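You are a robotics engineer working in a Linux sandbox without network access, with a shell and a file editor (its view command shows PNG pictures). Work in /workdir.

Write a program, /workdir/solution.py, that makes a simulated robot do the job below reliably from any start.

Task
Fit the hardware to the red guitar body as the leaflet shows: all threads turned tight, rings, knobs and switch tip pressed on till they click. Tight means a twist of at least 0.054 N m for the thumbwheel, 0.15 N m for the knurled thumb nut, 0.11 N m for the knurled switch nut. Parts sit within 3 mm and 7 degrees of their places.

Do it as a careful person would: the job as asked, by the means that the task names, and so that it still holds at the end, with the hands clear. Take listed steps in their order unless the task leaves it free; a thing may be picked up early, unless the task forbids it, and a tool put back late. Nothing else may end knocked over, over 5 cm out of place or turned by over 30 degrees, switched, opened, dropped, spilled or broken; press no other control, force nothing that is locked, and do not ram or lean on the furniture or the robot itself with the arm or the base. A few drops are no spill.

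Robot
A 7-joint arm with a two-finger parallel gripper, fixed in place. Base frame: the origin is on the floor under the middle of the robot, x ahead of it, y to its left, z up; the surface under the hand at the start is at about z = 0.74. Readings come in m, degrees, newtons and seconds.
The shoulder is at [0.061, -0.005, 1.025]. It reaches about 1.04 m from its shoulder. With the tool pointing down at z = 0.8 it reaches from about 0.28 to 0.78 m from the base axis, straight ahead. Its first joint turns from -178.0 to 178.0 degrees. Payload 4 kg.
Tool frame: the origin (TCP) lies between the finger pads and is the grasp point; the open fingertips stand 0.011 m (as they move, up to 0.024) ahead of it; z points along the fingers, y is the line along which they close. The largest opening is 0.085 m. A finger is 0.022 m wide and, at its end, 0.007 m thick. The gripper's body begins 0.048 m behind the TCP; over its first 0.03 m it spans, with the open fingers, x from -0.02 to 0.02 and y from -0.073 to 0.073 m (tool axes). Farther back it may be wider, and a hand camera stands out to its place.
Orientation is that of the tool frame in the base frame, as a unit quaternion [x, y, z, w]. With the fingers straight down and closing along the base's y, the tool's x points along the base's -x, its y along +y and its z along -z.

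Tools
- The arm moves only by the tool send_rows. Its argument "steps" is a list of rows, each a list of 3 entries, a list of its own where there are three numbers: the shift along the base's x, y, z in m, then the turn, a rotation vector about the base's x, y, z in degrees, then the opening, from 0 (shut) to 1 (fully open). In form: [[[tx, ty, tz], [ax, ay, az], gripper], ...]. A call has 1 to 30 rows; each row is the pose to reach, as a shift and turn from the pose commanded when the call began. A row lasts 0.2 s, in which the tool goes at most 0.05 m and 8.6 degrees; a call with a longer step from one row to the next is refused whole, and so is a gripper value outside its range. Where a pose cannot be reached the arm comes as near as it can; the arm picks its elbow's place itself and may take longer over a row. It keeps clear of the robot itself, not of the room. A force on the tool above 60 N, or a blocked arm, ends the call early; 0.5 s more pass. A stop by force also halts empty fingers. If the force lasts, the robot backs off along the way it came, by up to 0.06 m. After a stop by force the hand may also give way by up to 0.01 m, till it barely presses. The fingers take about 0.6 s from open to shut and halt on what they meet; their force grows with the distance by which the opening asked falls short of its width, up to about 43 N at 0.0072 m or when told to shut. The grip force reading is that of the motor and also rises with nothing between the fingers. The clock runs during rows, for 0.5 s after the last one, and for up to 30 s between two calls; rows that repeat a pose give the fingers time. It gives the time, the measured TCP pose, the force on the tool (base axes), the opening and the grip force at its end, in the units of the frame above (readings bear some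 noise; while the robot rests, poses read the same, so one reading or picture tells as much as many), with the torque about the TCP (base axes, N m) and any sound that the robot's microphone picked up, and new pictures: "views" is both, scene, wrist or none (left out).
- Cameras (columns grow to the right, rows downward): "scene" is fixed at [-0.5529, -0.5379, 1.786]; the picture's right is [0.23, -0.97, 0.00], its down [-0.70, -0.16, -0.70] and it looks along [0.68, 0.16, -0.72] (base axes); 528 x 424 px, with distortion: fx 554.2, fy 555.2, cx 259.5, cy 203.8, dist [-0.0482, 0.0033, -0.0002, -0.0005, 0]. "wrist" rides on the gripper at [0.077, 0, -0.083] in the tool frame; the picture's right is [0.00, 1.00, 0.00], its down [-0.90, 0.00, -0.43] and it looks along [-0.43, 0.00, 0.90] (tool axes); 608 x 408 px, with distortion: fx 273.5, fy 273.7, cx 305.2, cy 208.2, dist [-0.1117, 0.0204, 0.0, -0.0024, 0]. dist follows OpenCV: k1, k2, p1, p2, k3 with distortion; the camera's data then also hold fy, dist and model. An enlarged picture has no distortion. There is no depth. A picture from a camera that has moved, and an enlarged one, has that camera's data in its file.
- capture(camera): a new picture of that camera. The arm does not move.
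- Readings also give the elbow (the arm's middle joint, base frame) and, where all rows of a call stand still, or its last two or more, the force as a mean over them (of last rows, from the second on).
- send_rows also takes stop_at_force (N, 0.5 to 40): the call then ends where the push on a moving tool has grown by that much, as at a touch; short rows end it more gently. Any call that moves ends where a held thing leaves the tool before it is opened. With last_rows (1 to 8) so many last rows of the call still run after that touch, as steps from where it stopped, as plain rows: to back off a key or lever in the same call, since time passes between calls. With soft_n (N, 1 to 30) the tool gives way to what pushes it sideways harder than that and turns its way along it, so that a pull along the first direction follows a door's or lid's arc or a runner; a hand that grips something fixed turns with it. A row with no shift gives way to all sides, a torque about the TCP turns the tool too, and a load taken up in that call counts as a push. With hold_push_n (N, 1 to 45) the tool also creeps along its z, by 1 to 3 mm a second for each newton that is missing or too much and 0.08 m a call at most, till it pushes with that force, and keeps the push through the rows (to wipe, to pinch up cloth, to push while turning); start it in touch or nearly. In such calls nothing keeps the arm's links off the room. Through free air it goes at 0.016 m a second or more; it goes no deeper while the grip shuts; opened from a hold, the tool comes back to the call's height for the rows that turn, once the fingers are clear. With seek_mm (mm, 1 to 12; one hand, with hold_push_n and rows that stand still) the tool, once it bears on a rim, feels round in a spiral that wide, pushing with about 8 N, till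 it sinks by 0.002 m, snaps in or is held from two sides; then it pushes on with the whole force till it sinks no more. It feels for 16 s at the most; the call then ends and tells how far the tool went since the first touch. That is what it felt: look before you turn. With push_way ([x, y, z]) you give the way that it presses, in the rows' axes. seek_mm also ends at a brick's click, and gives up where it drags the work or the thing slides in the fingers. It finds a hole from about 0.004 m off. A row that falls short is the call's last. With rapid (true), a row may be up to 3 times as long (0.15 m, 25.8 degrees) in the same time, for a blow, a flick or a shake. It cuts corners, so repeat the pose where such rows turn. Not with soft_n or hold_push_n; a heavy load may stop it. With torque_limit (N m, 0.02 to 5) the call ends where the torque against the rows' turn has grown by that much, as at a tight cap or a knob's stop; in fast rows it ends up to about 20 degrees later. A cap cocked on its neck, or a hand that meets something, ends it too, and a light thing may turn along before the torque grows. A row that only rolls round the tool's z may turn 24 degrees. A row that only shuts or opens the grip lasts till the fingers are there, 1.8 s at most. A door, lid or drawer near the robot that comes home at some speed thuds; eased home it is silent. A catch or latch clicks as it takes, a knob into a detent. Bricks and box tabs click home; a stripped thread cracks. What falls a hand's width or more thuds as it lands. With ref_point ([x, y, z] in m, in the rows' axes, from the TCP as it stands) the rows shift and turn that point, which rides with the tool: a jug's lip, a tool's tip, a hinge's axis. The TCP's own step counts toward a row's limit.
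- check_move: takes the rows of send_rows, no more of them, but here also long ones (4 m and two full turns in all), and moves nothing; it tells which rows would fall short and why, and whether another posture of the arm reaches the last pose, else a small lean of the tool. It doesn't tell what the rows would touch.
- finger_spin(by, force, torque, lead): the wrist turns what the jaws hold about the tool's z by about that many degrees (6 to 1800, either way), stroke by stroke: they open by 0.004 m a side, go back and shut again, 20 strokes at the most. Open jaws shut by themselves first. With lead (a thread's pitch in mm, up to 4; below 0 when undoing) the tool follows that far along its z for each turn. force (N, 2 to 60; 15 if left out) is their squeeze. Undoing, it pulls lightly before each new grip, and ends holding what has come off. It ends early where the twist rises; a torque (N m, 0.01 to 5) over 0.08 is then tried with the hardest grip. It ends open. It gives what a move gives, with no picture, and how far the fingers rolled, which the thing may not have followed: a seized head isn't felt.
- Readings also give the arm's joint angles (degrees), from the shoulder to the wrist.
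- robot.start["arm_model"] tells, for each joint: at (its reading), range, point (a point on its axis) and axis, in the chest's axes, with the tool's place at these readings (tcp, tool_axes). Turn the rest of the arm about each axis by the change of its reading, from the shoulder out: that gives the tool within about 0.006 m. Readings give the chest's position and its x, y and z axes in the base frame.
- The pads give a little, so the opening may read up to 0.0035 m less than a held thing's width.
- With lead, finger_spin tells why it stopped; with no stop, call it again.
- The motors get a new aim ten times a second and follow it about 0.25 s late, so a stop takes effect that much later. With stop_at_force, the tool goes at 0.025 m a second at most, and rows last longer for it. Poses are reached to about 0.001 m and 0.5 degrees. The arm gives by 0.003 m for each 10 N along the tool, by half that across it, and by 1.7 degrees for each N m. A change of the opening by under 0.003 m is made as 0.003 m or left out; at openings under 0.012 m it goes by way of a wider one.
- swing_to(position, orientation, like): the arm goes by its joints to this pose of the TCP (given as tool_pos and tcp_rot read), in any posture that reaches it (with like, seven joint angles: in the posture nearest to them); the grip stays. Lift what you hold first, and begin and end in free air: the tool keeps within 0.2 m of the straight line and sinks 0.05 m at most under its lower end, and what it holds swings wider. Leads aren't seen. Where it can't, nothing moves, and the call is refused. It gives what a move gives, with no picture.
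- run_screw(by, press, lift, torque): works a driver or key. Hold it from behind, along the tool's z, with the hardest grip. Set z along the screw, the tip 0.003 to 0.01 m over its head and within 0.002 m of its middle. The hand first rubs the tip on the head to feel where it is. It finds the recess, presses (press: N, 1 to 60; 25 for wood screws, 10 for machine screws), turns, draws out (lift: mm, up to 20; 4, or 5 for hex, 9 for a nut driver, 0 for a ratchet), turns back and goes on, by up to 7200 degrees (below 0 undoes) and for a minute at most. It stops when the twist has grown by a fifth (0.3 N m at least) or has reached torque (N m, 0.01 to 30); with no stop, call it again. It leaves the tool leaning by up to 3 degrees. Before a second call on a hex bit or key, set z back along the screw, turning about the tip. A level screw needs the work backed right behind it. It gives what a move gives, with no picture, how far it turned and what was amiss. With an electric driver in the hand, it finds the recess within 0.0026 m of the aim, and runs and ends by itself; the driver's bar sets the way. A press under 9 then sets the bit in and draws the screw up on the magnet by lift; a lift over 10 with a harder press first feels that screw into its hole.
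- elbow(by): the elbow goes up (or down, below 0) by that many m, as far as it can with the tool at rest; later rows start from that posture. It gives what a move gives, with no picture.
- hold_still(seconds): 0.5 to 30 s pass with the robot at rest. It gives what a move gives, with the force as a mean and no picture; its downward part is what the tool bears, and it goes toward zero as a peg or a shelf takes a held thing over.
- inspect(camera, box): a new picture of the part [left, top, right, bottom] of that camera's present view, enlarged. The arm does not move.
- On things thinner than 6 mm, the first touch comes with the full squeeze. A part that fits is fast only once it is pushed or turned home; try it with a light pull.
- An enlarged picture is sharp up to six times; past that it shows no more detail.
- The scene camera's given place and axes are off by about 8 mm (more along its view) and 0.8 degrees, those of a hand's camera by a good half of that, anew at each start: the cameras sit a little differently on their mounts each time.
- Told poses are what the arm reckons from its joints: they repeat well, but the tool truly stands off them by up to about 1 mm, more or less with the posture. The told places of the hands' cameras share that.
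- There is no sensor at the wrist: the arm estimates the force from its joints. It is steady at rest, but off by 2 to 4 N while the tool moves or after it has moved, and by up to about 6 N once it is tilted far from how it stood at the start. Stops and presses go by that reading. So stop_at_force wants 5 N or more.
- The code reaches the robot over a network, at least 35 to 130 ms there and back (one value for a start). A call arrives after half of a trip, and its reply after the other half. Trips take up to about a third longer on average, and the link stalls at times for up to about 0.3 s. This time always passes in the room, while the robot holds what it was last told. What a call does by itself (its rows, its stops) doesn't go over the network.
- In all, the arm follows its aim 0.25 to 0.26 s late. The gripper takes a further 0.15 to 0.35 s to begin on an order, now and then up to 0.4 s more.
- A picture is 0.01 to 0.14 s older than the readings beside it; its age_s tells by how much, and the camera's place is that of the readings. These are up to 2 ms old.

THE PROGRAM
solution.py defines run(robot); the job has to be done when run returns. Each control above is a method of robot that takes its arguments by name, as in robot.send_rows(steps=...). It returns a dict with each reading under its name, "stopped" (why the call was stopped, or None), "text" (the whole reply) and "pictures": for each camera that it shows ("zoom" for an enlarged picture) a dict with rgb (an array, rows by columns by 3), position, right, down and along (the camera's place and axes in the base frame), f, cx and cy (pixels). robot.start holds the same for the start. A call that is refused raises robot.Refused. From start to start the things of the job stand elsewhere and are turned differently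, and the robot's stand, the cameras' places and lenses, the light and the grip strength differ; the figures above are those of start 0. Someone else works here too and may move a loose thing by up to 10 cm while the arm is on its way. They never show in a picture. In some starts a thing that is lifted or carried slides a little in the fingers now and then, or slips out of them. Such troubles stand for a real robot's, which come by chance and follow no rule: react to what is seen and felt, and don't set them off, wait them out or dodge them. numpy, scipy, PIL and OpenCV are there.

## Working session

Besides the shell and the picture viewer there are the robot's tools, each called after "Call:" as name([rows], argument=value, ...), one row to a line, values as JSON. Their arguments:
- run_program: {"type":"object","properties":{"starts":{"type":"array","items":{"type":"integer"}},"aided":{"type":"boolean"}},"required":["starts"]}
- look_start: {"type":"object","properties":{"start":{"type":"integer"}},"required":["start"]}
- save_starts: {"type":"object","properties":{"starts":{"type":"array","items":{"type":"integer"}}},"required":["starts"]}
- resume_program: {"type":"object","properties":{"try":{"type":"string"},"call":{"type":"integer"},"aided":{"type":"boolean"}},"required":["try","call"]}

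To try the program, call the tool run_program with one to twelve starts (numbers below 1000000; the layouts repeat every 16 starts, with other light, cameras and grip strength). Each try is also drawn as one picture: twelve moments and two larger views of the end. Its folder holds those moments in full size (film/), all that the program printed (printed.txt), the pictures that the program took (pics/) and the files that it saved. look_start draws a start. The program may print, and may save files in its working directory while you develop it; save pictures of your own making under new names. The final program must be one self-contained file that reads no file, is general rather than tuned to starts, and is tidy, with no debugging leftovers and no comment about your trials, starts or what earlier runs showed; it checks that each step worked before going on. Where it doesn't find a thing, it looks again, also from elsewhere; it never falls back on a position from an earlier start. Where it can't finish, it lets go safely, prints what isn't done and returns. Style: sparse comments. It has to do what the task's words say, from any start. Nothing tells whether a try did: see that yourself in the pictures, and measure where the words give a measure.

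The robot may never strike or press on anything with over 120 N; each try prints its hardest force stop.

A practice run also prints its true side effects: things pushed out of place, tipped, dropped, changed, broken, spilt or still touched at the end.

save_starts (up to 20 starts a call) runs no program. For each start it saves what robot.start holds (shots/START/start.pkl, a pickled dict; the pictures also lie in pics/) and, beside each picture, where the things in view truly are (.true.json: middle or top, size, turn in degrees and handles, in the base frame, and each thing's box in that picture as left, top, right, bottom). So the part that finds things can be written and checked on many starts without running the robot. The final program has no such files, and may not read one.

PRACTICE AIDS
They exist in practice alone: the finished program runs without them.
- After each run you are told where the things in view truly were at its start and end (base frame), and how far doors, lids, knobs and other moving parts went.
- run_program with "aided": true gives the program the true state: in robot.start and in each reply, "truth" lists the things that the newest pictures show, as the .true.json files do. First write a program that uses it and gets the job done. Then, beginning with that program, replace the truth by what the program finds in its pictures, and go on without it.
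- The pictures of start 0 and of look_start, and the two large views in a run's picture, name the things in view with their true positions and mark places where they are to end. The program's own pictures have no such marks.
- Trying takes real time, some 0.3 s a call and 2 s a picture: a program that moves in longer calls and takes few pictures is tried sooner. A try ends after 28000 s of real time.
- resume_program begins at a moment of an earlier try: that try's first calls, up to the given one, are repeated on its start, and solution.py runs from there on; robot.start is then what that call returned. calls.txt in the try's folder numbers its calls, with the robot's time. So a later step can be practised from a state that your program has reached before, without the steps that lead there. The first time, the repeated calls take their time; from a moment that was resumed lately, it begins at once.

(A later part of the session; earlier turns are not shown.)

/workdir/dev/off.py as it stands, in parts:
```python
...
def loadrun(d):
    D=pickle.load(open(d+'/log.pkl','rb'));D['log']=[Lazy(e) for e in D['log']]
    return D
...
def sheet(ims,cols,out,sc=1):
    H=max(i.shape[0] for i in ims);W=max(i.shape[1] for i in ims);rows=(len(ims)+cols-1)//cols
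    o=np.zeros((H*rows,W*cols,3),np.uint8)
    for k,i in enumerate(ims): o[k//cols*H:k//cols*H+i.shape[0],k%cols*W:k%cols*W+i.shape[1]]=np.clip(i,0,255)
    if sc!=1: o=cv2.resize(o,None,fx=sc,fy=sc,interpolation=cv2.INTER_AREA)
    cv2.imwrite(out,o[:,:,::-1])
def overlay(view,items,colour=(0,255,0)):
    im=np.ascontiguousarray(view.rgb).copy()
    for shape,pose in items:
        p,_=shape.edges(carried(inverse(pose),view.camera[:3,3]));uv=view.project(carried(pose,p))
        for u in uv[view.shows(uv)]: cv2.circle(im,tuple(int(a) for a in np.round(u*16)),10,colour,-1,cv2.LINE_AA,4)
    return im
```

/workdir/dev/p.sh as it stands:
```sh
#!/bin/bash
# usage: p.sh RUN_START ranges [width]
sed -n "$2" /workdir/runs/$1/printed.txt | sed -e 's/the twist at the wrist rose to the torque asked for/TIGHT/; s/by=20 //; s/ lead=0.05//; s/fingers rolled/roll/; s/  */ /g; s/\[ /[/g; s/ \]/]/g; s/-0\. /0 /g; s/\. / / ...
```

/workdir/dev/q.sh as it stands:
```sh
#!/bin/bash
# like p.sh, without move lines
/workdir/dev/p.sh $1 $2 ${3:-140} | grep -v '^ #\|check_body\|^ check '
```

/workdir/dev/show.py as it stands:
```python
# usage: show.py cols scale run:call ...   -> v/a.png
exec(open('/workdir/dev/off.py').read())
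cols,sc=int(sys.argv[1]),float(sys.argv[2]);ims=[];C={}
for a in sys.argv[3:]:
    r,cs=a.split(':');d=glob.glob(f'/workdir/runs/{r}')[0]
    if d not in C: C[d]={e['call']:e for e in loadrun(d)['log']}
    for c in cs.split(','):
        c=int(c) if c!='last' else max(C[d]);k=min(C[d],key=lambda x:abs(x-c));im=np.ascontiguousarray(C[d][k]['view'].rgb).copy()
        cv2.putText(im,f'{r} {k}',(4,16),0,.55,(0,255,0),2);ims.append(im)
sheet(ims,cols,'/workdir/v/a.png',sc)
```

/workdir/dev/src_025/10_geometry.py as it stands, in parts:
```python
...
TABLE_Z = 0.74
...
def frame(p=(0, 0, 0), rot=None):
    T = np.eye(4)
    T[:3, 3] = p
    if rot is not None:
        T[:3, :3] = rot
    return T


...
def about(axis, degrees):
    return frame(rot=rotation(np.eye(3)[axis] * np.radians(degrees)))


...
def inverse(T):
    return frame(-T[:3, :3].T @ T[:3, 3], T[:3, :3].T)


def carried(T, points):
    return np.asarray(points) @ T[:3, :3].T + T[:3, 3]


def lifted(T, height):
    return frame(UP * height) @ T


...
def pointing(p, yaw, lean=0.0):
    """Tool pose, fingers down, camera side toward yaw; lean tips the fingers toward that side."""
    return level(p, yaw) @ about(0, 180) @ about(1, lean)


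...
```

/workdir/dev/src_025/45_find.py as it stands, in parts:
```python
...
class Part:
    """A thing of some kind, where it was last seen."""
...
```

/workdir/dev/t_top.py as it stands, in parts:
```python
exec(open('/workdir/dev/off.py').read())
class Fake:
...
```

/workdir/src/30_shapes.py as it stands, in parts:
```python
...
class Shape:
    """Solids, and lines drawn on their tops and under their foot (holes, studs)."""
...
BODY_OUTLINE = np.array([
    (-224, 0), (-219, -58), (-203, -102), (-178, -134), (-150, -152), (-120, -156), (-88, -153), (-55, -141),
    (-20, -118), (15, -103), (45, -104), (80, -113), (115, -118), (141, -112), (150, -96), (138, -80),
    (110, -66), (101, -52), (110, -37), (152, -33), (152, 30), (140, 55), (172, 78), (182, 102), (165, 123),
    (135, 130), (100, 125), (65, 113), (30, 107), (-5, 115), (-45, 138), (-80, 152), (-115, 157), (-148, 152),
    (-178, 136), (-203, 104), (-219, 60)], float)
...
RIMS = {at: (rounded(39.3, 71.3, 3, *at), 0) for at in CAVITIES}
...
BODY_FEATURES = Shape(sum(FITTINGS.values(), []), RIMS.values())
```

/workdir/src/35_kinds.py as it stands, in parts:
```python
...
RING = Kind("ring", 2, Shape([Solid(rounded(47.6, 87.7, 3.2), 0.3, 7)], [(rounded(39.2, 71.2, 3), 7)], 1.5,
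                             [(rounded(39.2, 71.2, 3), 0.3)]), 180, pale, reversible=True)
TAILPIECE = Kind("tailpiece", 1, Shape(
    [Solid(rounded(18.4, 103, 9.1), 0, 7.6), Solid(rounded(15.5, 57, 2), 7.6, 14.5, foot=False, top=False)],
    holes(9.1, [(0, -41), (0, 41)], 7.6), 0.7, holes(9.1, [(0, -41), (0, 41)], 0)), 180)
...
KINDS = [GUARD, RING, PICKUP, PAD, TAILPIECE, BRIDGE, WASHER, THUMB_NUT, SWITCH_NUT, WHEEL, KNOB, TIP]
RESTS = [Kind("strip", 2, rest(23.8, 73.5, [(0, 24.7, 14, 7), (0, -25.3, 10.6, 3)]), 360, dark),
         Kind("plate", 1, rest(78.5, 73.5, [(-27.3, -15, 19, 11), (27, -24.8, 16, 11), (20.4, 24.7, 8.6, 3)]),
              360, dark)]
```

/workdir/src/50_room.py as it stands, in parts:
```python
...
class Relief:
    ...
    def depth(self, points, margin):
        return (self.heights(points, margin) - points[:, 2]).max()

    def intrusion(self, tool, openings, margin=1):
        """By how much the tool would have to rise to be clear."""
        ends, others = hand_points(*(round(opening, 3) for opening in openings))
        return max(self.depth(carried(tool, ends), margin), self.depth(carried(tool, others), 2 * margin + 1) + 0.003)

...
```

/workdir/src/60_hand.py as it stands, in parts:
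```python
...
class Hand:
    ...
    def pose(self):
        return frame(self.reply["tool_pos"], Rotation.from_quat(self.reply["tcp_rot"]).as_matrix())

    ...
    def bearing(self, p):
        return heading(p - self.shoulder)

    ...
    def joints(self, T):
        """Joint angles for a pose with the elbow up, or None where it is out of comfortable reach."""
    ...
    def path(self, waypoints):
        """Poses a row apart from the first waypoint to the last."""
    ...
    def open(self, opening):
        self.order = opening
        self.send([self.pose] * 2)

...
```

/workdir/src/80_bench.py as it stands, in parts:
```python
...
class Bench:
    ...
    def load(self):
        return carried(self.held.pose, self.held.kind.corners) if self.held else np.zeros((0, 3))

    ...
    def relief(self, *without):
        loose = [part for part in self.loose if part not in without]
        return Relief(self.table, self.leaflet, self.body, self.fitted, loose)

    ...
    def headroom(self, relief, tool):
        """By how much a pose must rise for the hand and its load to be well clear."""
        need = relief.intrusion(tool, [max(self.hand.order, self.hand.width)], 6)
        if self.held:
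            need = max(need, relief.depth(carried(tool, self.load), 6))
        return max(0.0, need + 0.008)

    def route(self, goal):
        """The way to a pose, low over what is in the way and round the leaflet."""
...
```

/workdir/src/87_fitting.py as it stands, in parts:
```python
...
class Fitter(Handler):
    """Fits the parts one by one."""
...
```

```bash
cd /workdir; for s in 0 1 3 4 5 7 8 10; do echo "-- $s"; awk '/^DROP switch washer|^DROP pickguard/{on=1;print} /^RESULT/{on=0} on&&/ watch /{w=$0} on&&/ approach /{a=$0} on&&/^ *#[0-9]* send/{m=m" "$0} on&&/ grasp /{gsub(/.*watch/,"",w);gsub(/rot.*/,"",w);gsub(/.*risk/,"risk",a);print w,a,$0; if(n++<2)print m;m=""}' runs/029_start$s/printed.txt | sed 's/  */ /g; s/send stop_a=/s/g; s/ j=[-0-9,]*//g; s/FAILED.*/FAILED/; s/cost=[0-9.]* //; s/width.*held=.*\] / /' | cut -c1-230 | head -8; done
```

```text
-- 0
DROP switch washer [101.3 110. ] from 97
 [141.8 96.5 46.3] risk=3.3 tilt=0  grasp FAILED
 #424 s8 p[106.7 109.4 22.9] F[ 0.3 -1.1 -0.2] w47.1 #425 s7 p[107.2 110.2 21.8] F[ 0.6 -0.8 0.5] w47.1 row 7: touch 
 [147.7 98.7 46.2] risk=3.3 tilt=0  grasp FAILED
 #452 s8 p[112.2 112.1 22.5] F[ 0.6 -0.1 0.2] w47.1 #453 s7 p[113.1 112.3 22. ] F[0.7 0.5 1.6] w47.1 row 7: touch 
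 [149.2 99.3 46.3] risk=3.1 tilt=0  grasp FAILED
 [149.4 99.4 46.3] risk=3.1 tilt=0  grasp FAILED
 [149.6 100.3 46.1] risk=3.1 tilt=10  grasp FAILED
-- 1
DROP switch washer [-232. 8.5] from 86
 [-263.3 -12.8 0. ] risk=3.7 tilt=15  grasp FAILED
 #535 s8 p[-263.8 -12.4 -21.1] F[-0.9 1.8 1.9] w46.8 #536 s7 p[-263.8 -12.3 -22.4] F[-1.3 2. 2.7] w46.8 row 7: touch 
 [-258.1 -7.4 -0.1] risk=3.8 tilt=30  grasp FAILED
 #581 s8 p[-261. -7.1 -20.6] F[-0.4 -0.6 1.6] w47.2 #582 s7 p[-261.1 -6.6 -22. ] F[-0.8 -0.6 2.6] w47.2 row 8: touch 
 [-256.5 -8.1 0.1] risk=3.6 tilt=10  grasp FAILED
 [-256.1 -6.8 0.3] risk=3.2 tilt=15  grasp FAILED
 [-254.3 -6.1 0.4] risk=3.1 tilt=20  grasp w=33.2 g=30
-- 3
DROP pickguard [ 54.1 -73.4] from 93
 [ 74.1 -90. 53.1] risk=5.9 tilt=17  grasp FAILED
 #750 s8 p[ 78.9 -89.2 30. ] F[-1.8 -1. -0.9] w82.1 #751 s7 p[ 78.5 -89.3 24.9] F[-2.5 -0.8 2. ] w82.1 
 [ 73.4 -89. 53.2] risk=5.3 tilt=17  grasp FAILED
 #777 s8 p[ 86.2 -106.7 29.8] F[-1.4 0.3 -0.3] w76.8 #778 s7 p[ 87.3 -106.4 25.2] F[-3.2 -0.1 3.5] w77.1 
 [ 71.7 -87.4 53.2] risk=5.2 tilt=17  grasp FAILED
 [ 73.1 -84.9 53.7] risk=4.8 tilt=18  grasp FAILED
 [ 73.8 -85.5 54. ] risk=4.2 tilt=17  grasp FAILED
-- 4
DROP pickguard [ 90.6 -77. ] from 98
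 [ 74.9 -165.9 4.4] risk=0.0 tilt=10  grasp FAILED
 #843 s8 p[ 54.3 -170. -19.9] F[-0.9 0.6 2.7] w52.4 #844 s8 p[ 54.4 -169.6 -20.4] F[ 0.2 -0.2 5.3] w52.4 
 [ 77.3 -169. 4.1] risk=3.5 tilt=8  grasp w=46.5 g=55
 #870 s8 p[ 76.1 -169.5 -20. ] F[-0.3 1.4 1.5] w56.3 #871 s7 p[ 77.1 -169.6 -21.9] F[1.2 1.7 1.6] w56.3 row 7: touch 
 [-182.8 4.6 46.9] risk=1.9 tilt=0  grasp w=46.5 g=64
DROP switch washer [113.6 79.7] from 110
 [134.5 68.6 46. ] risk=3.8 tilt=0  grasp FAILED
-- 5
DROP switch washer [ 51. 106.1] from 88
 [ 67.9 142.9 4.2] risk=1.0 tilt=10  grasp FAILED
 #130 s8 p[ 67.7 144.4 -18.6] F[-0.2 -0.2 3.5] w44.5 
 [ 67.8 142.8 4.1] risk=1.0 tilt=10  grasp FAILED
 #159 s8 p[ 67.3 145. -18.5] F[0.1 0.8 4.4] w44.5 
 [ 67.8 142.8 4.1] risk=1.0 tilt=10  grasp FAILED
 [ 67.8 142.8 4. ] risk=1.0 tilt=10  grasp FAILED
 [ 68. 142.7 4.2] risk=1.0 tilt=10  grasp FAILED
-- 7
DROP switch washer [124.9 -44.2] from 93
-- 8
DROP switch washer [126.2 86.3] from 112
 [127.7 64.7 46.1] risk=3.6 tilt=0  grasp FAILED
 #637 s8 p[106.6 72.4 23.3] F[0.2 0.9 1.7] w47.3 #638 s7 p[107. 72.7 21.5] F[-0.5 1.1 6.3] w47.5 
 [127.7 64.3 46.1] risk=3.6 tilt=0  grasp FAILED
 #666 s8 p[106.2 71.7 23.1] F[-0.1 -0.2 2.2] w47.3 #667 s7 p[106.6 71.8 21.6] F[0.3 0.1 2.5] w47.3 row 8: touch 
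 [127.7 64.3 45.9] risk=3.9 tilt=15  grasp w=33.3 g=33
DROP switch washer [56.1 28.1] from 105
 [76.9 22.9 46. ] risk=3.8 tilt=0  grasp FAILED
-- 10
DROP switch washer [-222.3 57.4] from 106
 [-270.7 -10.7 0. ] risk=0.0 tilt=0  grasp w=8.4 g=47
 #573 s8 p[-269. -50.9 -21. ] F[ 0. -0.1 -1. ] w19.6 
 [-284.4 51.7 0.2] risk=4.0 tilt=10  grasp w=33.2 g=27
 #577 s7 p[-395.3 -179.2 -20.9] F[1.6 0.9 0.4] w8.4 #645 s8 p[-283.6 51. -20.9] F[-0.4 -0.5 -1.7] w47.2 #646 s7 p[-283.6 50.9 -23. ] F[-0.8 0.5 -0.4] w47.2 row 8: touch 
```

```bash
cd /workdir; for s in 0 1 2 3 4 5 7 8 9 10; do echo "-- $s"; grep -n 'check_body' runs/029_start$s/printed.txt | sed 's/  */ /g; s/-0\. /0 /g; s/\[ /[/g' | grep -v 'check_body \[0\.\? 0\.\? 0' | sed 's/seen \[(\([0-9.]*\).*/\1/' | cut -c1-90 | head -6; done
```

```text
-- 0
128: [277] check_body [27.9 -6. 0 ] rot[0. 0 -3.9] 0.86
-- 1
-- 2
-- 3
-- 4
-- 5
-- 7
-- 8
126: [320] check_body [16.7 -0.2 0 ] rot[0. 0 -3.9] 0.85
-- 9
-- 10
```

```bash
cd /workdir; dev/p.sh 029_start0 104,128p 130; echo; dev/p.sh 029_start8 104,126p 130
```

```text
DROP tailpiece [150.7 58.6] from 112
 [230] check_body [0 0 0] rot[0 0 0] seen [(0.87, '[-0.2 -0.1 0.9] rot[-0.1 -0.1 -0.1]')]
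 suspect n=20 top=1.00 score=0.93 at [150 59.5 53.3] z.up=1.00
 [243] hunt [150 59.3 0] found [('tailpiece', '[150 59.5 46] rot[0.6 -0.2 -173.7]', 0.93)]
 FOUND score 0.93 tilt 0 true [150.2 59.6 54] tilt 0 off 1
 [243] scan [150.2 58.6 0] found [('tailpiece', '[150 59.5 46] rot[0.6 -0.2 -173.7]', 0.93)]
 [246] watch [150 59.4 46.1] rot[0.1 -0.2 -173.7] sup 0.89
 [247] approach tailpiece final=True risk=0.0 cost=0.2 tilt=0 width=18 open=29 held=[0 0 25.8]
 #249 stop8 p[149.4 59.4 25.4] F[1.2 -1.5 -0.3] w29.5 j=54,21 
 [251] grasp w=18.9 g=37
 [253] check_hold shift [0 -0.5 -0] rot [0 0 -0.1] sup [0.9, 0.9, 0.91] w=18.9
 HELD true [149.5 58.9 89] tilt 0 off 1
RESULT ok tailpiece 45s
 #256 stop7 p[-302.4 175.2 -20.2] F[1.1 -0.8 4] w18.9 j=79,5 
 [259] set_aside [-303 175 -46] rot[0 0 -150]
== done at call 259 t=466
===== tailpiece (-133, 0)
 [262] watch [-302.3 174.9 0.7] rot[0 0 -150.2] sup 0.84
 [263] approach tailpiece final=True risk=0.0 cost=0.1 tilt=0 width=18 open=29 held=[0 0 25.8]
 #265 stop8 p[-302.5 174.1 -19.7] F[0.5 -1.4 -1.4] w29.1 j=80,5 
 [267] grasp w=18.9 g=34
 [269] check_hold shift [0.5 -0.5 0] rot [0 0 0] sup [0.88, 0.89, 0.9] w=18.9
 HELD true [-303.2 174.4 43] tilt 0 off 0
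DROP tailpiece [-154.6 9.8] from 86
 [277] check_body [27.9 -6 -0] rot[0 0 -3.9] seen [(0.86, '[27.9 -6 -0] rot[0 0 -3.9]')]

 #279 stop8 p[376 109 -17.4] F[0.2 1.3 1.5] w36.5 j=52,8 
 [281] grasp w=24.8 g=54
 #284 stop7 p[14.7 75.6 29.3] F[-0.1 0.5 3.8] w24.8 j=22,17 
 [287] set_aside [15 76 0] rot[0 0 75]
 [290] watch [14.9 76.7 46] rot[0 0 73.1] sup 0.80
 [291] approach knob final=True risk=0.0 cost=0.0 tilt=0 width=25 open=36 held=[0 0 26]
 #293 stop8 p[14.4 76.4 25.9] F[-0.4 0.1 2.1] w34.8 j=57,5 
 [295] grasp w=24.8 g=66
 [297] check_hold shift [0.1 -0.1 0] rot [0 0 -0] sup [0.83, 0.83, 0.88] w=24.8
 HELD true [241.1 58.5 7] tilt 0 off 241
RESULT ok black knob 145s
 #299 stop7 p[-330.9 46.3 -19.8] F[-0.2 0.5 3.6] w24.8 j=47,0 
 [302] set_aside [-331 47 -46] rot[0 0 -150]
== done at call 302 t=560
===== tailpiece (-133, 0)
 [305] watch [-370.7 135.5 0.6] rot[0 0.1 -79.3] sup 0.86
 [306] approach tailpiece final=True risk=0.0 cost=0.7 tilt=0 width=18 open=29 held=[0 0 25.8]
 #308 stop8 p[-370.9 135.1 -20] F[0.7 0.7 1.3] w29.5 j=63,73 
 [310] grasp w=18.7 g=60
 [312] check_hold shift [0.5 -0.2 0] rot [0 0 -0.4] sup [0.89, 0.87, 0.83] w=18.7
 HELD true [-369.7 136.3 43] tilt 0 off 2
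DROP tailpiece [-138 7.2] from 115
 [320] check_body [16.7 -0.2 -0] rot[0 0 -3.9] seen [(0.85, '[16.7 -0.2 -0] rot[0 0 -3.9]')]
```

```bash
cd /workdir; sed -i "s/C\[d\]={e\['call'\]:e for e in loadrun(d)\['log'\]}/C[d]={e['call']:e for e in loadrun(d)['log'] if 'pic' in e}/" dev/show.py; timeout 200 python3 dev/show.py 2 0.8 029_start0:230,277 029_start8:243,320; sed -n 265,278p runs/029_start0/calls.txt | cut -c1-200
```

```text
265 472.6 s send_rows
266 474.0 s send_rows
267 475.8 s send_rows
268 477.3 s send_rows
269 477.5 s inspect
270 477.7 s check_move
271 481.2 s send_rows
272 482.6 s send_rows
273 484.0 s send_rows
274 485.6 s send_rows
275 485.7 s check_move
276 489.0 s send_rows
277 489.1 s inspect
278 490.3 s check_move
```

View /workdir/v/a.png

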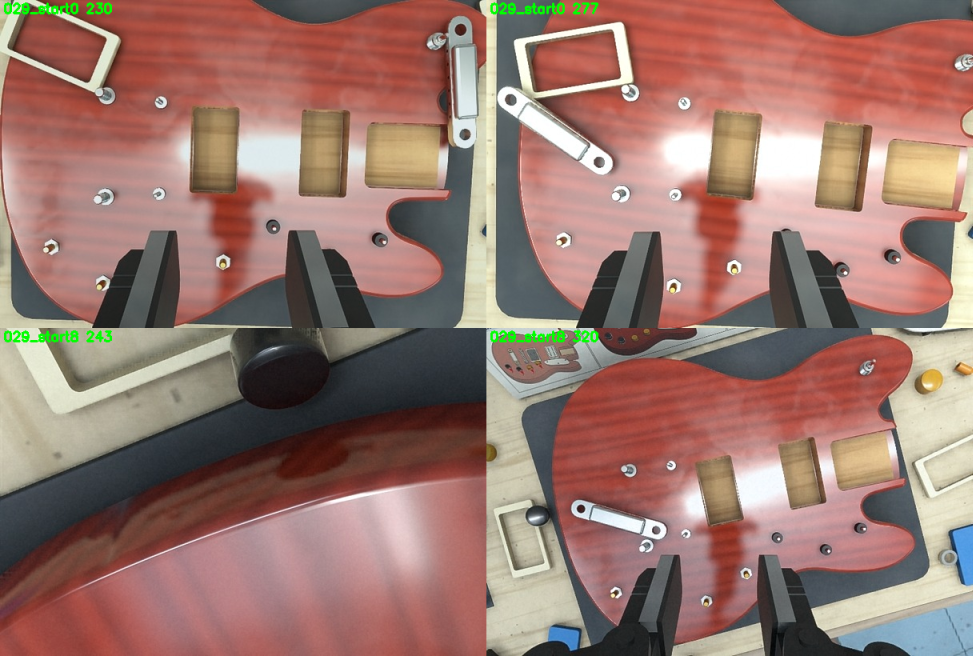

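```bash
cd /workdir; cat >> dev/off.py <<'E'
class FakeRobot:
    Refused=KeyError
    def __init__(s,S):
        s.start=dict(S['reply']);s.start['arm_model']=S['arm_model'];s.start['pictures']=dict(wrist=dict(S['lens'],rgb=np.zeros((408,608,3),np.uint8)))
    def check_move(s,**k): return dict(text='')
def parts_of(S):
    K={k.name:k for k in KINDS+RESTS}
    def mk(n,P,c,s):
        p=Part(K[n],P,[]);p.colour,p.score=c,s;return p
    return [[mk(*a) for a in S['parts'][g]] for g in('loose','fitted','held')]
def fitter(d,c):
    S=pickle.load(open(f'/workdir/runs/{d}/state_{c}.pkl','rb'));f=Fitter(FakeRobot(S))
    f.body,f.table,f.hand.mount,f.leaflet,f.hand.order=S['body'],S['table'],S['mount'],S['leaflet'],S['order']
    f.loose,f.fitted,held=parts_of(S);f.held=held[0] if held else None
    return f
def put(f,T,w=None):
    f.hand.reply['tool_pos']=T[:3,3].tolist();f.hand.reply['tcp_rot']=Rotation.from_matrix(T[:3,:3]).as_quat().tolist()
    if w is not None: f.hand.reply['grip_width']=w
def rel(b,P):
    Q=inverse(b)@P;return f"{(Q[:3,3]*1e3).round(1)} z{Q[:3,2]} y{Q[:3,1]}"
E
cat > dev/t_route.py <<'E'
exec(open('/workdir/dev/off.py').read())
f=fitter('029_start0',259);D=loadrun('runs/029_start0');e=[e for e in D['log'] if e['call']==269][0]
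put(f,e['tool'],.0189);f.hand.order=.0094
p=[p for p in f.loose if p.kind is TAILPIECE][0];f.loose.remove(p);p.pose=inverse(e['tool'])@lifted(p.pose,.036);f.held=p;print(p.pose[:3,3]*1e3)
hand=f.hand;relief=f.relief();q=carried(f.body,[-.1546,.0098,0])
for yaw in(-100,-50,0,50,100):
  for lean in(-10,5,25):
    T=pointing(q,hand.bearing(q)+yaw,lean);T[2,3]=TABLE_Z+.086
    if f.headroom(relief,T)>0.002: continue
    W=f.route(T);P=[hand.pose]
    for w in W: P+=hand.path([P[-1],w])[1:]
    print(yaw,lean,len(P),np.array([[(X[2,3]-TABLE_Z)*1e3,-relief.depth(carried(X,f.load),1)*1e3] for X in P]).T.round().astype(int).tolist())
E
timeout 300 python3 dev/t_route.py
```

```text
[ 0.68  0.1  26.49]
-100 5 20 [[62, 62, 64, 65, 67, 68, 70, 71, 80, 81, 82, 83, 83, 85, 99, 100, 100, 100, 86, 86], [36, 36, 37, 39, 40, 42, 43, 44, 53, 53, 9, 9, 9, 10, 23, 23, 8, 23, 9, 9]]
50 5 15 [[62, 62, 65, 70, 74, 78, 82, 82, 83, 83, 84, 84, 86, 86, 86], [36, 36, 38, 43, 47, 50, 54, 8, 8, 8, 8, 8, 9, 9, 9]]
```

```bash
cd /workdir; cat > solution.py <<'E'
import cv2,numpy as np
def run(robot):
    s=robot.start
    print({k:v for k,v in s.items() if k in('tool_pos','tcp_rot','wrist_force','torque','grip_width','grip_force','joint angles','clock','stopped','heard')})
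    a=robot.capture(camera='wrist')['pictures']['wrist']['rgb']
    b=robot.inspect(camera='scene',box=[180,80,400,257])['pictures']['zoom']['rgb']
    cv2.imwrite('both.png',np.hstack([a,b[:408]])[:,:,::-1])
E
```

```text
(no output)
```

Call:
resume_program(try="029_start0", call=271)

```text
start 0: the program ran to its end; ended at 481 s after 2 calls; force stops 0; side effects: gb tail is still touched; picture: runs/030_start0/film.png
truly, at the start (base frame, m): pickup pad middle [0.151, -0.432, 0.744], turned -133.0 degrees; silver pickup middle [0.024, -0.487, 0.751], turned 65.0 degrees; pickup pad middle [0.521, -0.099, 0.744], turned -130.0 degrees; black pickup middle [0.56, 0.051, 0.751], turned -163.0 degrees; guitar bridge middle [0.711, -0.276, 0.747], turned -122.0 degrees; tailpiece middle [0.798, -0.285, 0.747], turned 29.0 degrees; switch washer middle [0.162, -0.609, 0.746], turned -128.0 degrees; pickguard middle [0.286, -0.637, 0.749], turned -135.0 degrees; pickup ring middle [0.194, -0.532, 0.743], turned 26.0 degrees; pickup ring middle [0.595, -0.164, 0.743], turned -128.0 degrees; thumbwheel middle [0.614, -0.08, 0.747], turned -138.0 degrees; knurled thumb nut middle [0.707, -0.124, 0.745], turned -99.0 degrees; thumbwheel middle [0.655, -0.041, 0.744], turned -141.0 degrees; knurled thumb nut middle [0.526, -0.008, 0.745], turned -150.0 degrees; gold knob middle [0.104, -0.554, 0.747], turned -91.0 degrees; gold knob middle [0.71, -0.208, 0.747], turned -126.0 degrees
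truly, at the end (base frame, m): pickup pad middle [0.187, -0.485, 0.744], turned -165.0 degrees; silver pickup middle [0.024, -0.487, 0.751], turned 65.0 degrees; pickup pad middle [0.521, -0.099, 0.744], turned -130.0 degrees; black pickup middle [0.56, 0.051, 0.751], turned -163.0 degrees; guitar bridge middle [0.617, -0.147, 0.747], turned -105.0 degrees; tailpiece middle [0.511, -0.247, 0.807], turned 98.0 degrees; switch washer middle [0.162, -0.609, 0.746], turned -128.0 degrees; pickguard middle [0.286, -0.637, 0.749], turned -135.0 degrees; pickup ring middle [0.304, -0.592, 0.751], turned -105.0 degrees; pickup ring middle [0.54, -0.292, 0.79], turned 145.0 degrees; thumbwheel middle [0.614, -0.08, 0.747], turned -138.0 degrees; knurled thumb nut middle [0.707, -0.124, 0.745], turned -99.0 degrees; thumbwheel middle [0.655, -0.041, 0.744], turned -141.0 degrees; knurled thumb nut middle [0.526, -0.008, 0.745], turned -150.0 degrees; gold knob middle [0.104, -0.554, 0.747], turned -91.0 degrees; black knob middle [0.145, -0.679, 0.747], turned 57.0 degrees
{'stopped': None, 'clock': 481.2, 'tool_pos': [0.5077, -0.2475, 0.8272], 'tcp_rot': [0.997, 0.07, 0.043, -0.005], 'wrist_force': [0.8, -0.6, -1.0], 'torque': [0.2, 0.04, 0.1], 'grip_width': 0.0192, 'grip_force': 34.2, 'joint angles': [-41.1, 40.2, -15.9, 94.4, 10.2, 43.1, 29.9]}
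```

View /workdir/runs/030_start0/both.png

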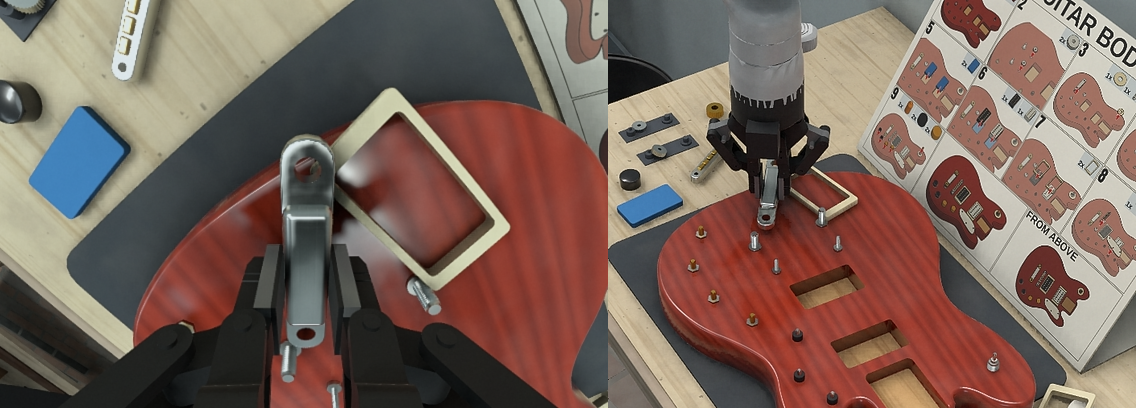

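```bash
cd /workdir; cat > dev/t_x.py <<'E'
exec(open('/workdir/dev/off.py').read())
for d,c in(('029_start0',259),('029_start8',302)):
    f=fitter(d,c);print([k.name for k in f.missing],[(p.kind.name,rel(f.body,p.pose)) for p in f.loose if p.on_body or p.kind is RING])
E
timeout 100 python3 dev/t_x.py; dev/q.sh 029_start0 3,30p;  dev/q.sh 029_start8 62,100p | grep -v suspect
```

```text
['ring'] [('ring', '[222.1 107.4 -39.2] z[-0.14 -0.13  0.98] y[ 0.38 -0.92 -0.06]')]
[] [('ring', '[-272.1   14.1  -46.5] z[-0. -0.  1.] y[-0.07 -1.   -0.  ]'), ('ring', '[249.4 -42.7 -46.4] z[-0.  0.  1.] y[-0.99 -0.17 -0.  ]')]
===== ring (-45, 0)
 [30] watch [268.2 -10.1 0.1] rot[-0.1 0 160.6] sup 0.96
 [31] approach ring final=True risk=0.0 cost=0.1 tilt=0 width=48 open=59 held=[0 0 22.3]
 [36] grasp w=48.0 g=42
 [38] check_hold shift [0.3 -0.4 0] rot [0 0 -0.1] sup [0.82, 0.83, 0.84] w=48.0
 HELD true [268.3 -10.3 40] tilt 0 off 1
DROP ring [193 87.1] from 102
 suspect n=20 top=0.91 score=0.87 at [221.6 107 10.2] z.up=0.98
 [59] hunt [221.8 106.8 0] found [('ring', '[222.1 107.4 6.8] rot[13.3 7.8 -157.5]', 0.87)]
 FOUND score 0.87 tilt 11 true [221.6 107 11] tilt 169 off 1
 [59] scan [193.1 87.4 0] found [('ring', '[222.1 107.4 6.8] rot[13.3 7.8 -157.5]', 0.87)]
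 [63] watch [-274.9 12.4 -0.4] rot[0.1 0 6.5] sup 0.96
 [64] approach ring final=False risk=0.0 cost=9.2 tilt=0 width=8 open=19 held=[0 -39.7 24.9]
 [68] grasp w=8.4 g=43
 [72] set_aside [-105 103 0] rot[0 0 90]
 [75] watch [-105.2 102.7 46] rot[-0.1 0.2 -90.2] sup 0.95
 [76] approach ring final=True risk=0.0 cost=0.7 tilt=0 width=48 open=59 held=[0 0 22.3]
 [80] grasp w=48.0 g=42
 [82] check_hold shift [-0.4 -0.5 -0] rot [0 0 0] sup [0.96, 0.96, 0.96] w=48.0
 HELD true [-105.1 102.5 85] tilt 0 off 0
RESULT ok ring 71s
 [159] check_hold shift [0 -0.1 0] rot [0 0 -0.1] sup [0.91, 0.92, 0.91] w=12.7
 HELD true [-184 5.1 88] tilt 0 off 1
DROP bridge [-72.2 -10.4] from 99
 [180] hunt [-78.6 -10.4 0] found [('bridge', '[-78.5 -9.9 45.8] rot[0.2 0.1 -79.3]', 0.86)]
 FOUND score 0.86 tilt 0 true [-78 -9.3 53] tilt 0 off 1
 [180] scan [-72 -10.5 0] found [('bridge', '[-78.5 -9.9 45.8] rot[0.2 0.1 -79.3]', 0.86)]
 [183] watch [-78.3 -9.9 45.8] rot[0 0 -79.3] sup 0.92
 [184] approach bridge final=True risk=0.8 cost=1.5 tilt=0 width=12 open=23 held=[0 0 27.2]
 [188] grasp w=12.7 g=57
 [190] check_hold shift [0.1 -0.1 -0] rot [0 0 -0.2] sup [0.91, 0.93, 0.94] w=12.7
 HELD true [-78 -9.3 89] tilt 0 off 1
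RESULT ok bridge 49s
 [195] set_aside [380 -49 -46] rot[0 0 -60]
== done at call 195 t=374
===== black knob (-177, -84)
 [200] watch [-446.7 -127.6 -0.2] rot[-0.2 0.1 143.7] sup 0.89
 [201] approach knob final=True risk=0.0 cost=0.0 tilt=0 width=25 open=36 held=[0 0 26]
 [205] grasp w=24.8 g=59
 [207] check_hold shift [-0.3 -0.1 -0] rot [0 0 0] sup [0.79, 0.79, 0.86] w=24.8
 HELD true [-426.5 43.1 7] tilt 0 off 175
DROP knob [-246.3 27.3] from 92
 [228] hunt [-241.5 34 0] found []
 [228] scan [-246.5 27.2 0] found []
 [243] hunt [-241 34.5 70] found []
 [243] scan [-246.5 27.2 70] found []
 [263] hunt [-243.1 34.6 -70] found []
 [263] scan [-246.5 27.2 -70] found []
 [272] hunt [-246.5 27.2 0] found [('knob', '[-247.6 34.7 5.2] rot[0.4 27.4 -1.5]', 0.83)]
```

```bash
cd /workdir; cat > dev/t_x.py <<'E'
exec(open('/workdir/dev/off.py').read())
f=fitter('029_start8',302);D=loadrun('runs/029_start8');ims=[]
S=Shape(BODY_FEATURES.solids,[(BODY_OUTLINE,0),*RIMS.values()])
for e in D['log']:
    if 'pic' in e and 205<e['call']<=320 and e['by'] not in('hunt_',):
        v=e['view'];im=overlay(v,[(S,f.body)]);cv2.putText(im,f"{e['call']} {e['by']}",(4,30),0,1.1,(0,255,255),3);ims.append(im)
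print(len(ims));sheet(ims[-30:],6,'v/a.png',.42)
E
timeout 100 python3 dev/t_x.py
```

```text
28
```

View /workdir/v/a.png

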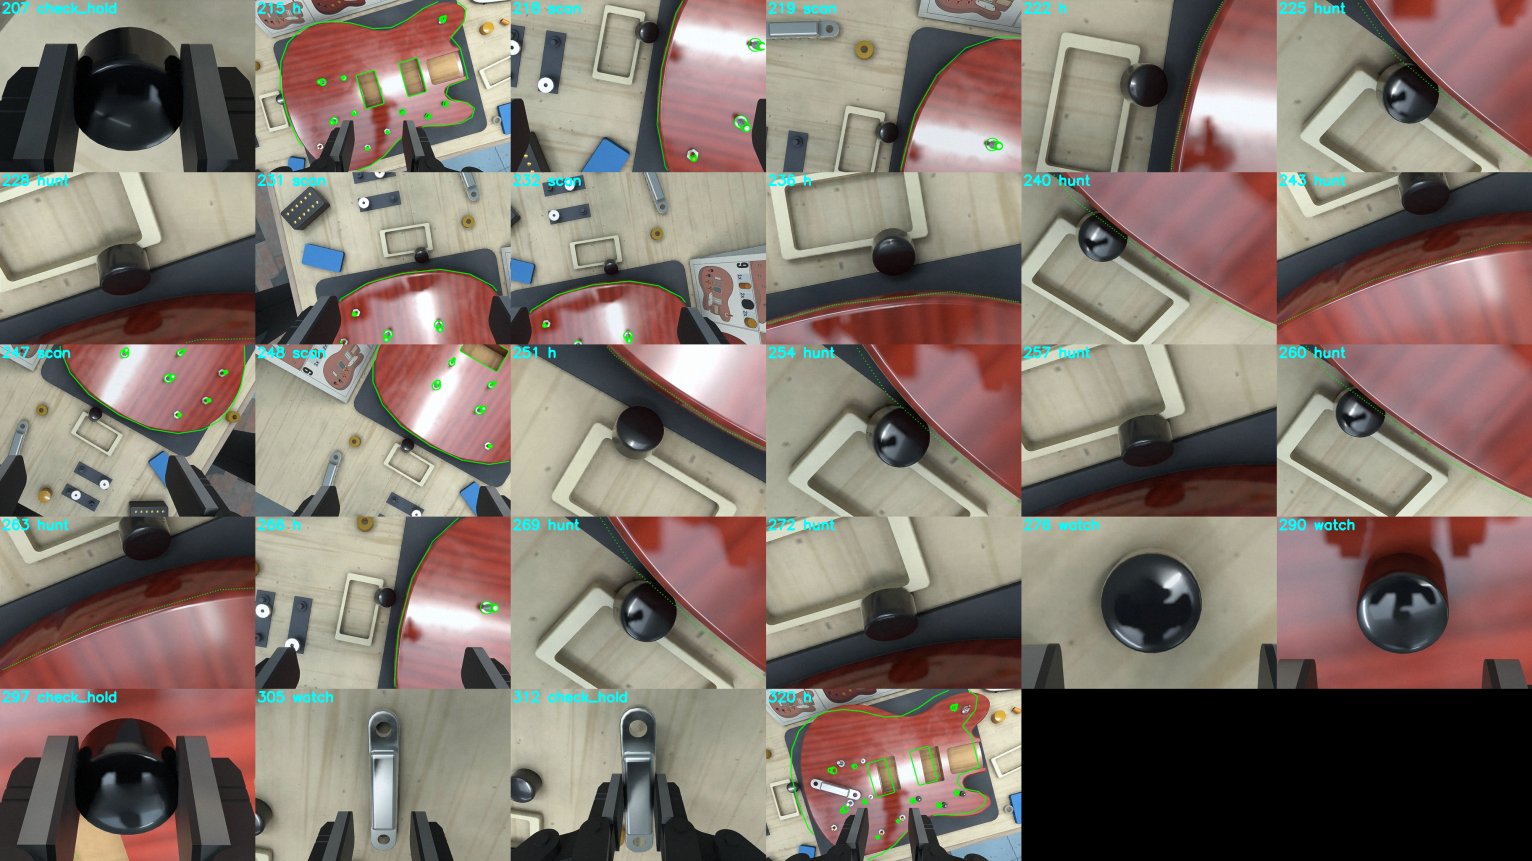

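```bash
cd /workdir; sed -n 310,321p runs/029_start8/calls.txt | tr '\n' ';'
```

```text
310 572.0 s send_rows;311 573.4 s send_rows;312 573.5 s inspect;313 573.7 s check_move;314 577.2 s send_rows;315 578.4 s send_rows;316 579.9 s send_rows;317 581.5 s send_rows;318 581.6 s check_move;319 585.5 s send_rows;320 585.6 s inspect;321 586.8 s check_move;
```

Call:
resume_program(try="029_start8", call=314)

```text
start 8: the program ran to its end; ended at 577 s after 2 calls; force stops 0; side effects: gb tail is still touched; picture: runs/031_start8/film.png
truly, at the start (base frame, m): pickup pad middle [0.006, -0.52, 0.744], turned -135.0 degrees; silver pickup middle [-0.034, -0.6, 0.751], turned -16.0 degrees; pickup pad middle [0.38, -0.166, 0.744], turned -159.0 degrees; black pickup middle [0.439, -0.076, 0.751], turned -94.0 degrees; guitar bridge middle [0.681, -0.402, 0.747], turned -51.0 degrees; tailpiece middle [0.643, -0.289, 0.747], turned 146.0 degrees; switch washer middle [0.069, -0.694, 0.749], turned -135.0 degrees; pickguard middle [0.18, -0.743, 0.749], turned -135.0 degrees; pickup ring middle [0.079, -0.602, 0.743], turned 145.0 degrees; pickup ring middle [0.488, -0.273, 0.743], turned 41.0 degrees; thumbwheel middle [0.501, -0.176, 0.751], turned -135.0 degrees; knurled thumb nut middle [0.577, -0.342, 0.745], turned -90.0 degrees; thumbwheel middle [0.56, -0.168, 0.745], turned -125.0 degrees; knurled thumb nut middle [0.235, -0.233, 0.745], turned 77.0 degrees; gold knob middle [0.157, -0.668, 0.747], turned 139.0 degrees; gold knob middle [0.617, -0.184, 0.747], turned 174.0 degrees
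truly, at the end (base frame, m): pickup pad middle [0.006, -0.52, 0.744], turned -135.0 degrees; silver pickup middle [-0.034, -0.6, 0.751], turned -16.0 degrees; pickup pad middle [0.38, -0.166, 0.744], turned -159.0 degrees; black pickup middle [0.437, -0.099, 0.751], turned -105.0 degrees; guitar bridge middle [-0.018, -0.691, 0.747], turned -15.0 degrees; tailpiece middle [0.386, -0.364, 0.837], turned 102.0 degrees; switch washer middle [0.069, -0.694, 0.749], turned -135.0 degrees; pickguard middle [0.18, -0.743, 0.749], turned -135.0 degrees; pickup ring middle [0.079, -0.602, 0.743], turned 145.0 degrees; pickup ring middle [0.489, -0.271, 0.743], turned 43.0 degrees; thumbwheel middle [0.501, -0.176, 0.751], turned -135.0 degrees; knurled thumb nut middle [0.577, -0.342, 0.745], turned -90.0 degrees; thumbwheel middle [0.56, -0.168, 0.745], turned -125.0 degrees; knurled thumb nut middle [0.235, -0.233, 0.745], turned 77.0 degrees; gold knob middle [0.157, -0.668, 0.747], turned 139.0 degrees; gold knob middle [0.617, -0.184, 0.747], turned 174.0 degrees
{'stopped': None, 'clock': 577.2, 'tool_pos': [0.3891, -0.3631, 0.8558], 'tcp_rot': [0.993, 0.107, -0.043, 0.001], 'wrist_force': [0.6, 1.1, -0.9], 'torque': [-0.22, 0.44, 0.01], 'grip_width': 0.0187, 'grip_force': 59.8, 'joint angles': [-51.0, 38.3, -8.9, 90.0, 11.3, 55.6, 49.5]}
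```

View /workdir/runs/031_start8/both.png

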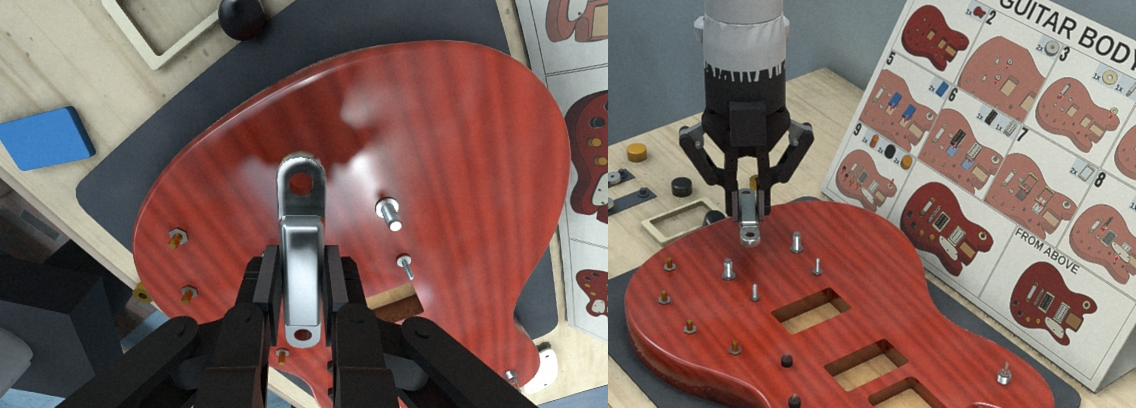

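```bash
cd /workdir; cat > dev/t_route.py <<'E'
exec(open('/workdir/dev/off.py').read())
f=fitter('029_start8',302);D=loadrun('runs/029_start8');e=[e for e in D['log'] if e['call']==312][0]
put(f,e['tool'],.0189);f.hand.order=.0094
p=[p for p in f.loose if p.kind is TAILPIECE][0];f.loose.remove(p);p.pose=frame([0,0,.0258])@about(0,180)@about(2,90);f.held=p
hand=f.hand;relief=f.relief()
T=frame([0.3891, -0.3631, 0.8558],Rotation.from_quat([0.993, 0.107, -0.043, 0.001]).as_matrix())
W=f.route(T);P=[hand.pose]
for w in W: P+=hand.path([P[-1],w])[1:]
for X in P: print(rel(f.body,X),round(-relief.depth(carried(X,f.load),1)*1e3), np.round(hand.joints(X)))
E
timeout 300 python3 dev/t_route.py
```

```text
[-370.9  135.2   15.9] z[-0.  0. -1.] y[-0.19  0.98  0.  ] 36 [-26.  59.   0.  55.  -0.  66.  82.]
[-370.9  135.2   15.9] z[-0.  0. -1.] y[-0.19  0.98  0.  ] 36 [-26.  59.   0.  55.  -0.  66.  82.]
[-349.8  123.6   20.8] z[ 0. -0. -1.] y[-0.12  0.99 -0.  ] 41 [-28.  57.   0.  59.   0.  64.  80.]
[-328.7  112.    25.7] z[ 0.01 -0.01 -1.  ] y[-0.05  1.   -0.01] 34 [-29.  54.   0.  64.   1.  62.  77.]
[-307.6  100.5   30.6] z[ 0.02 -0.01 -1.  ] y[ 0.02  1.   -0.01] 50 [-31.  52.   0.  68.   1.  61.  74.]
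[-286.5   88.9   35.5] z[ 0.02 -0.02 -1.  ] y[ 0.09  1.   -0.02] 54 [-32.  50.   0.  72.   1.  60.  72.]
[-265.4   77.3   40.4] z[ 0.03 -0.02 -1.  ] y[ 0.16  0.99 -0.02] 16 [-34.  48.   0.  75.   2.  59.  69.]
[-244.3   65.8   45.3] z[ 0.04 -0.03 -1.  ] y[ 0.23  0.97 -0.02] 20 [-35.  46.   0.  78.   2.  58.  66.]
[-223.2   54.2   50.2] z[ 0.04 -0.03 -1.  ] y[ 0.29  0.96 -0.02] 24 [-37.  44.   0.  81.   3.  57.  64.]
[-202.1   42.6   55.1] z[ 0.05 -0.04 -1.  ] y[ 0.36  0.93 -0.02] 27 [-39.  42.   0.  84.   3.  56.  62.]
[-181.    31.1   60. ] z[ 0.06 -0.04 -1.  ] y[ 0.42  0.91 -0.02] 31 [-41.  41.   0.  86.   4.  56.  59.]
[-159.9   19.5   64.9] z[ 0.06 -0.05 -1.  ] y[ 0.48  0.88 -0.01] 35 [-43.  39.   0.  88.   4.  55.  57.]
[-138.8    7.9   69.8] z[ 0.07 -0.05 -1.  ] y[ 0.54  0.84 -0.01] 40 [-45.  38.   0.  90.   5.  55.  55.]
[-138.8    7.9   69.8] z[ 0.07 -0.05 -1.  ] y[ 0.54  0.84 -0.01] 40 [-45.  38.   0.  90.   5.  55.  55.]
[-138.8    7.9   69.8] z[ 0.07 -0.05 -1.  ] y[ 0.54  0.84 -0.01] 40 [-45.  38.   0.  90.   5.  55.  55.]
```

```bash
cd /workdir; sed -n 272,281p runs/029_start8/calls.txt | tr '\n' ';'; cat > dev/t_route.py <<'E'
exec(open('/workdir/dev/off.py').read())
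f=fitter('029_start8',302);D=loadrun('runs/029_start8');E={e['call']:e for e in D['log'] if 'pic' in e}
put(f,E[272]['tool'],.085);f.hand.order=.0365
hand=f.hand;relief=f.relief()
W=f.route(E[276]['tool']);P=[hand.pose]
for w in W: P+=hand.path([P[-1],w])[1:]
for X in P[::2]: print(rel(f.body,X),round(-relief.intrusion(X,[.085])*1e3), hand.joints(X) and np.round(hand.joints(X)))
S=Shape(BODY_FEATURES.solids,[(BODY_OUTLINE,0),*RIMS.values()])
ims=[overlay(E[c]['view'],[(S,f.body)]) for c in(297,)]
f=fitter('029_start0',259);D=loadrun('runs/029_start0');E={e['call']:e for e in D['log'] if 'pic' in e}
ims+=[overlay(E[c]['view'],[(S,f.body)]) for c in(253,)]
sheet(ims,2,'v/a.png',.7)
E
timeout 300 python3 dev/t_route.py
```

```text
272 498.7 s inspect;273 502.5 s check_move;274 508.3 s send_rows;275 510.9 s send_rows;276 511.1 s inspect;277 511.4 s check_move;278 512.6 s send_rows;279 515.4 s send_rows;280 517.0 s send_rows;281 518.8 s send_rows;[-271.8   42.2   67.8] z[ 0.08 -0.03 -1.  ] y[0.35 0.94 0.  ] 93 [-31.  43.   0.  80.   5.  60.  53.]
[-247.2   44.3   66.2] z[ 0.09 -0.02 -1.  ] y[0.42 0.91 0.02] 58 [-33.  42.   0.  82.   6.  58.  50.]
[-198.    48.4   63. ] z[ 0.1   0.   -0.99] y[0.55 0.83 0.06] 49 [-38.  41.   0.  84.   7.  55.  45.]
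[-148.9   52.6   59.7] z[ 0.12  0.02 -0.99] y[0.67 0.74 0.09] 44 [-43.  41.   0.  86.   8.  52.  40.]
[-99.8  56.8  56.4] z[ 0.13  0.04 -0.99] y[0.77 0.63 0.13] 19 [-48.  41.   0.  87.   9.  50.  36.]
[-50.6  60.9  53.2] z[ 0.14  0.06 -0.99] y[0.85 0.5  0.15] 16 [-53.  42.   0.  87.  10.  47.  32.]
[-1.5 65.1 49.9] z[ 0.15  0.09 -0.98] y[0.91 0.37 0.17] 31 [-57.  43.   0.  85.  10.  46.  28.]
[47.7 69.2 46.7] z[ 0.16  0.11 -0.98] y[0.96 0.22 0.18] 27 [-62.  44.   0.  83.  10.  44.  24.]
[96.8 73.4 43.4] z[ 0.18  0.13 -0.98] y[0.98 0.07 0.19] 23 [-67.  46.   0.  81.  10.  43.  20.]
[146.   77.6  40.3] z[ 0.19  0.15 -0.97] y[ 0.98 -0.08  0.18] 20 [-71.  48.   0.  77.   9.  43.  17.]
[170.5  79.6  48. ] z[ 0.19  0.16 -0.97] y[ 0.97 -0.15  0.17] 9 [-73.  49.   0.  74.   8.  44.  15.]
[195.1  81.7  40.3] z[ 0.2   0.17 -0.97] y[ 0.96 -0.23  0.16] 20 [-75.  50.   0.  72.   7.  44.  13.]
[219.7  83.8  35.3] z[ 0.2   0.18 -0.96] y[ 0.94 -0.3   0.14] 16 [-77.  52.   0.  69.   6.  44.  12.]
[268.8  88.   32.1] z[ 0.22  0.2  -0.96] y[ 0.89 -0.44  0.11] 49 [-81.  56.   0.  62.   5.  45.   8.]
[318.   92.1  28.8] z[ 0.23  0.22 -0.95] y[ 0.82 -0.56  0.07] 45 [-84.  60.   0.  54.   3.  48.   4.]
[367.1  96.3  25.5] z[ 0.24  0.24 -0.94] y[ 0.74 -0.68  0.01] 44 [-87.  65.   0.  44.   1.  51.  -1.]
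[367.1  96.3  25.5] z[ 0.24  0.24 -0.94] y[ 0.74 -0.68  0.01] 44 [-87.  65.   0.  44.   1.  51.  -1.]
```

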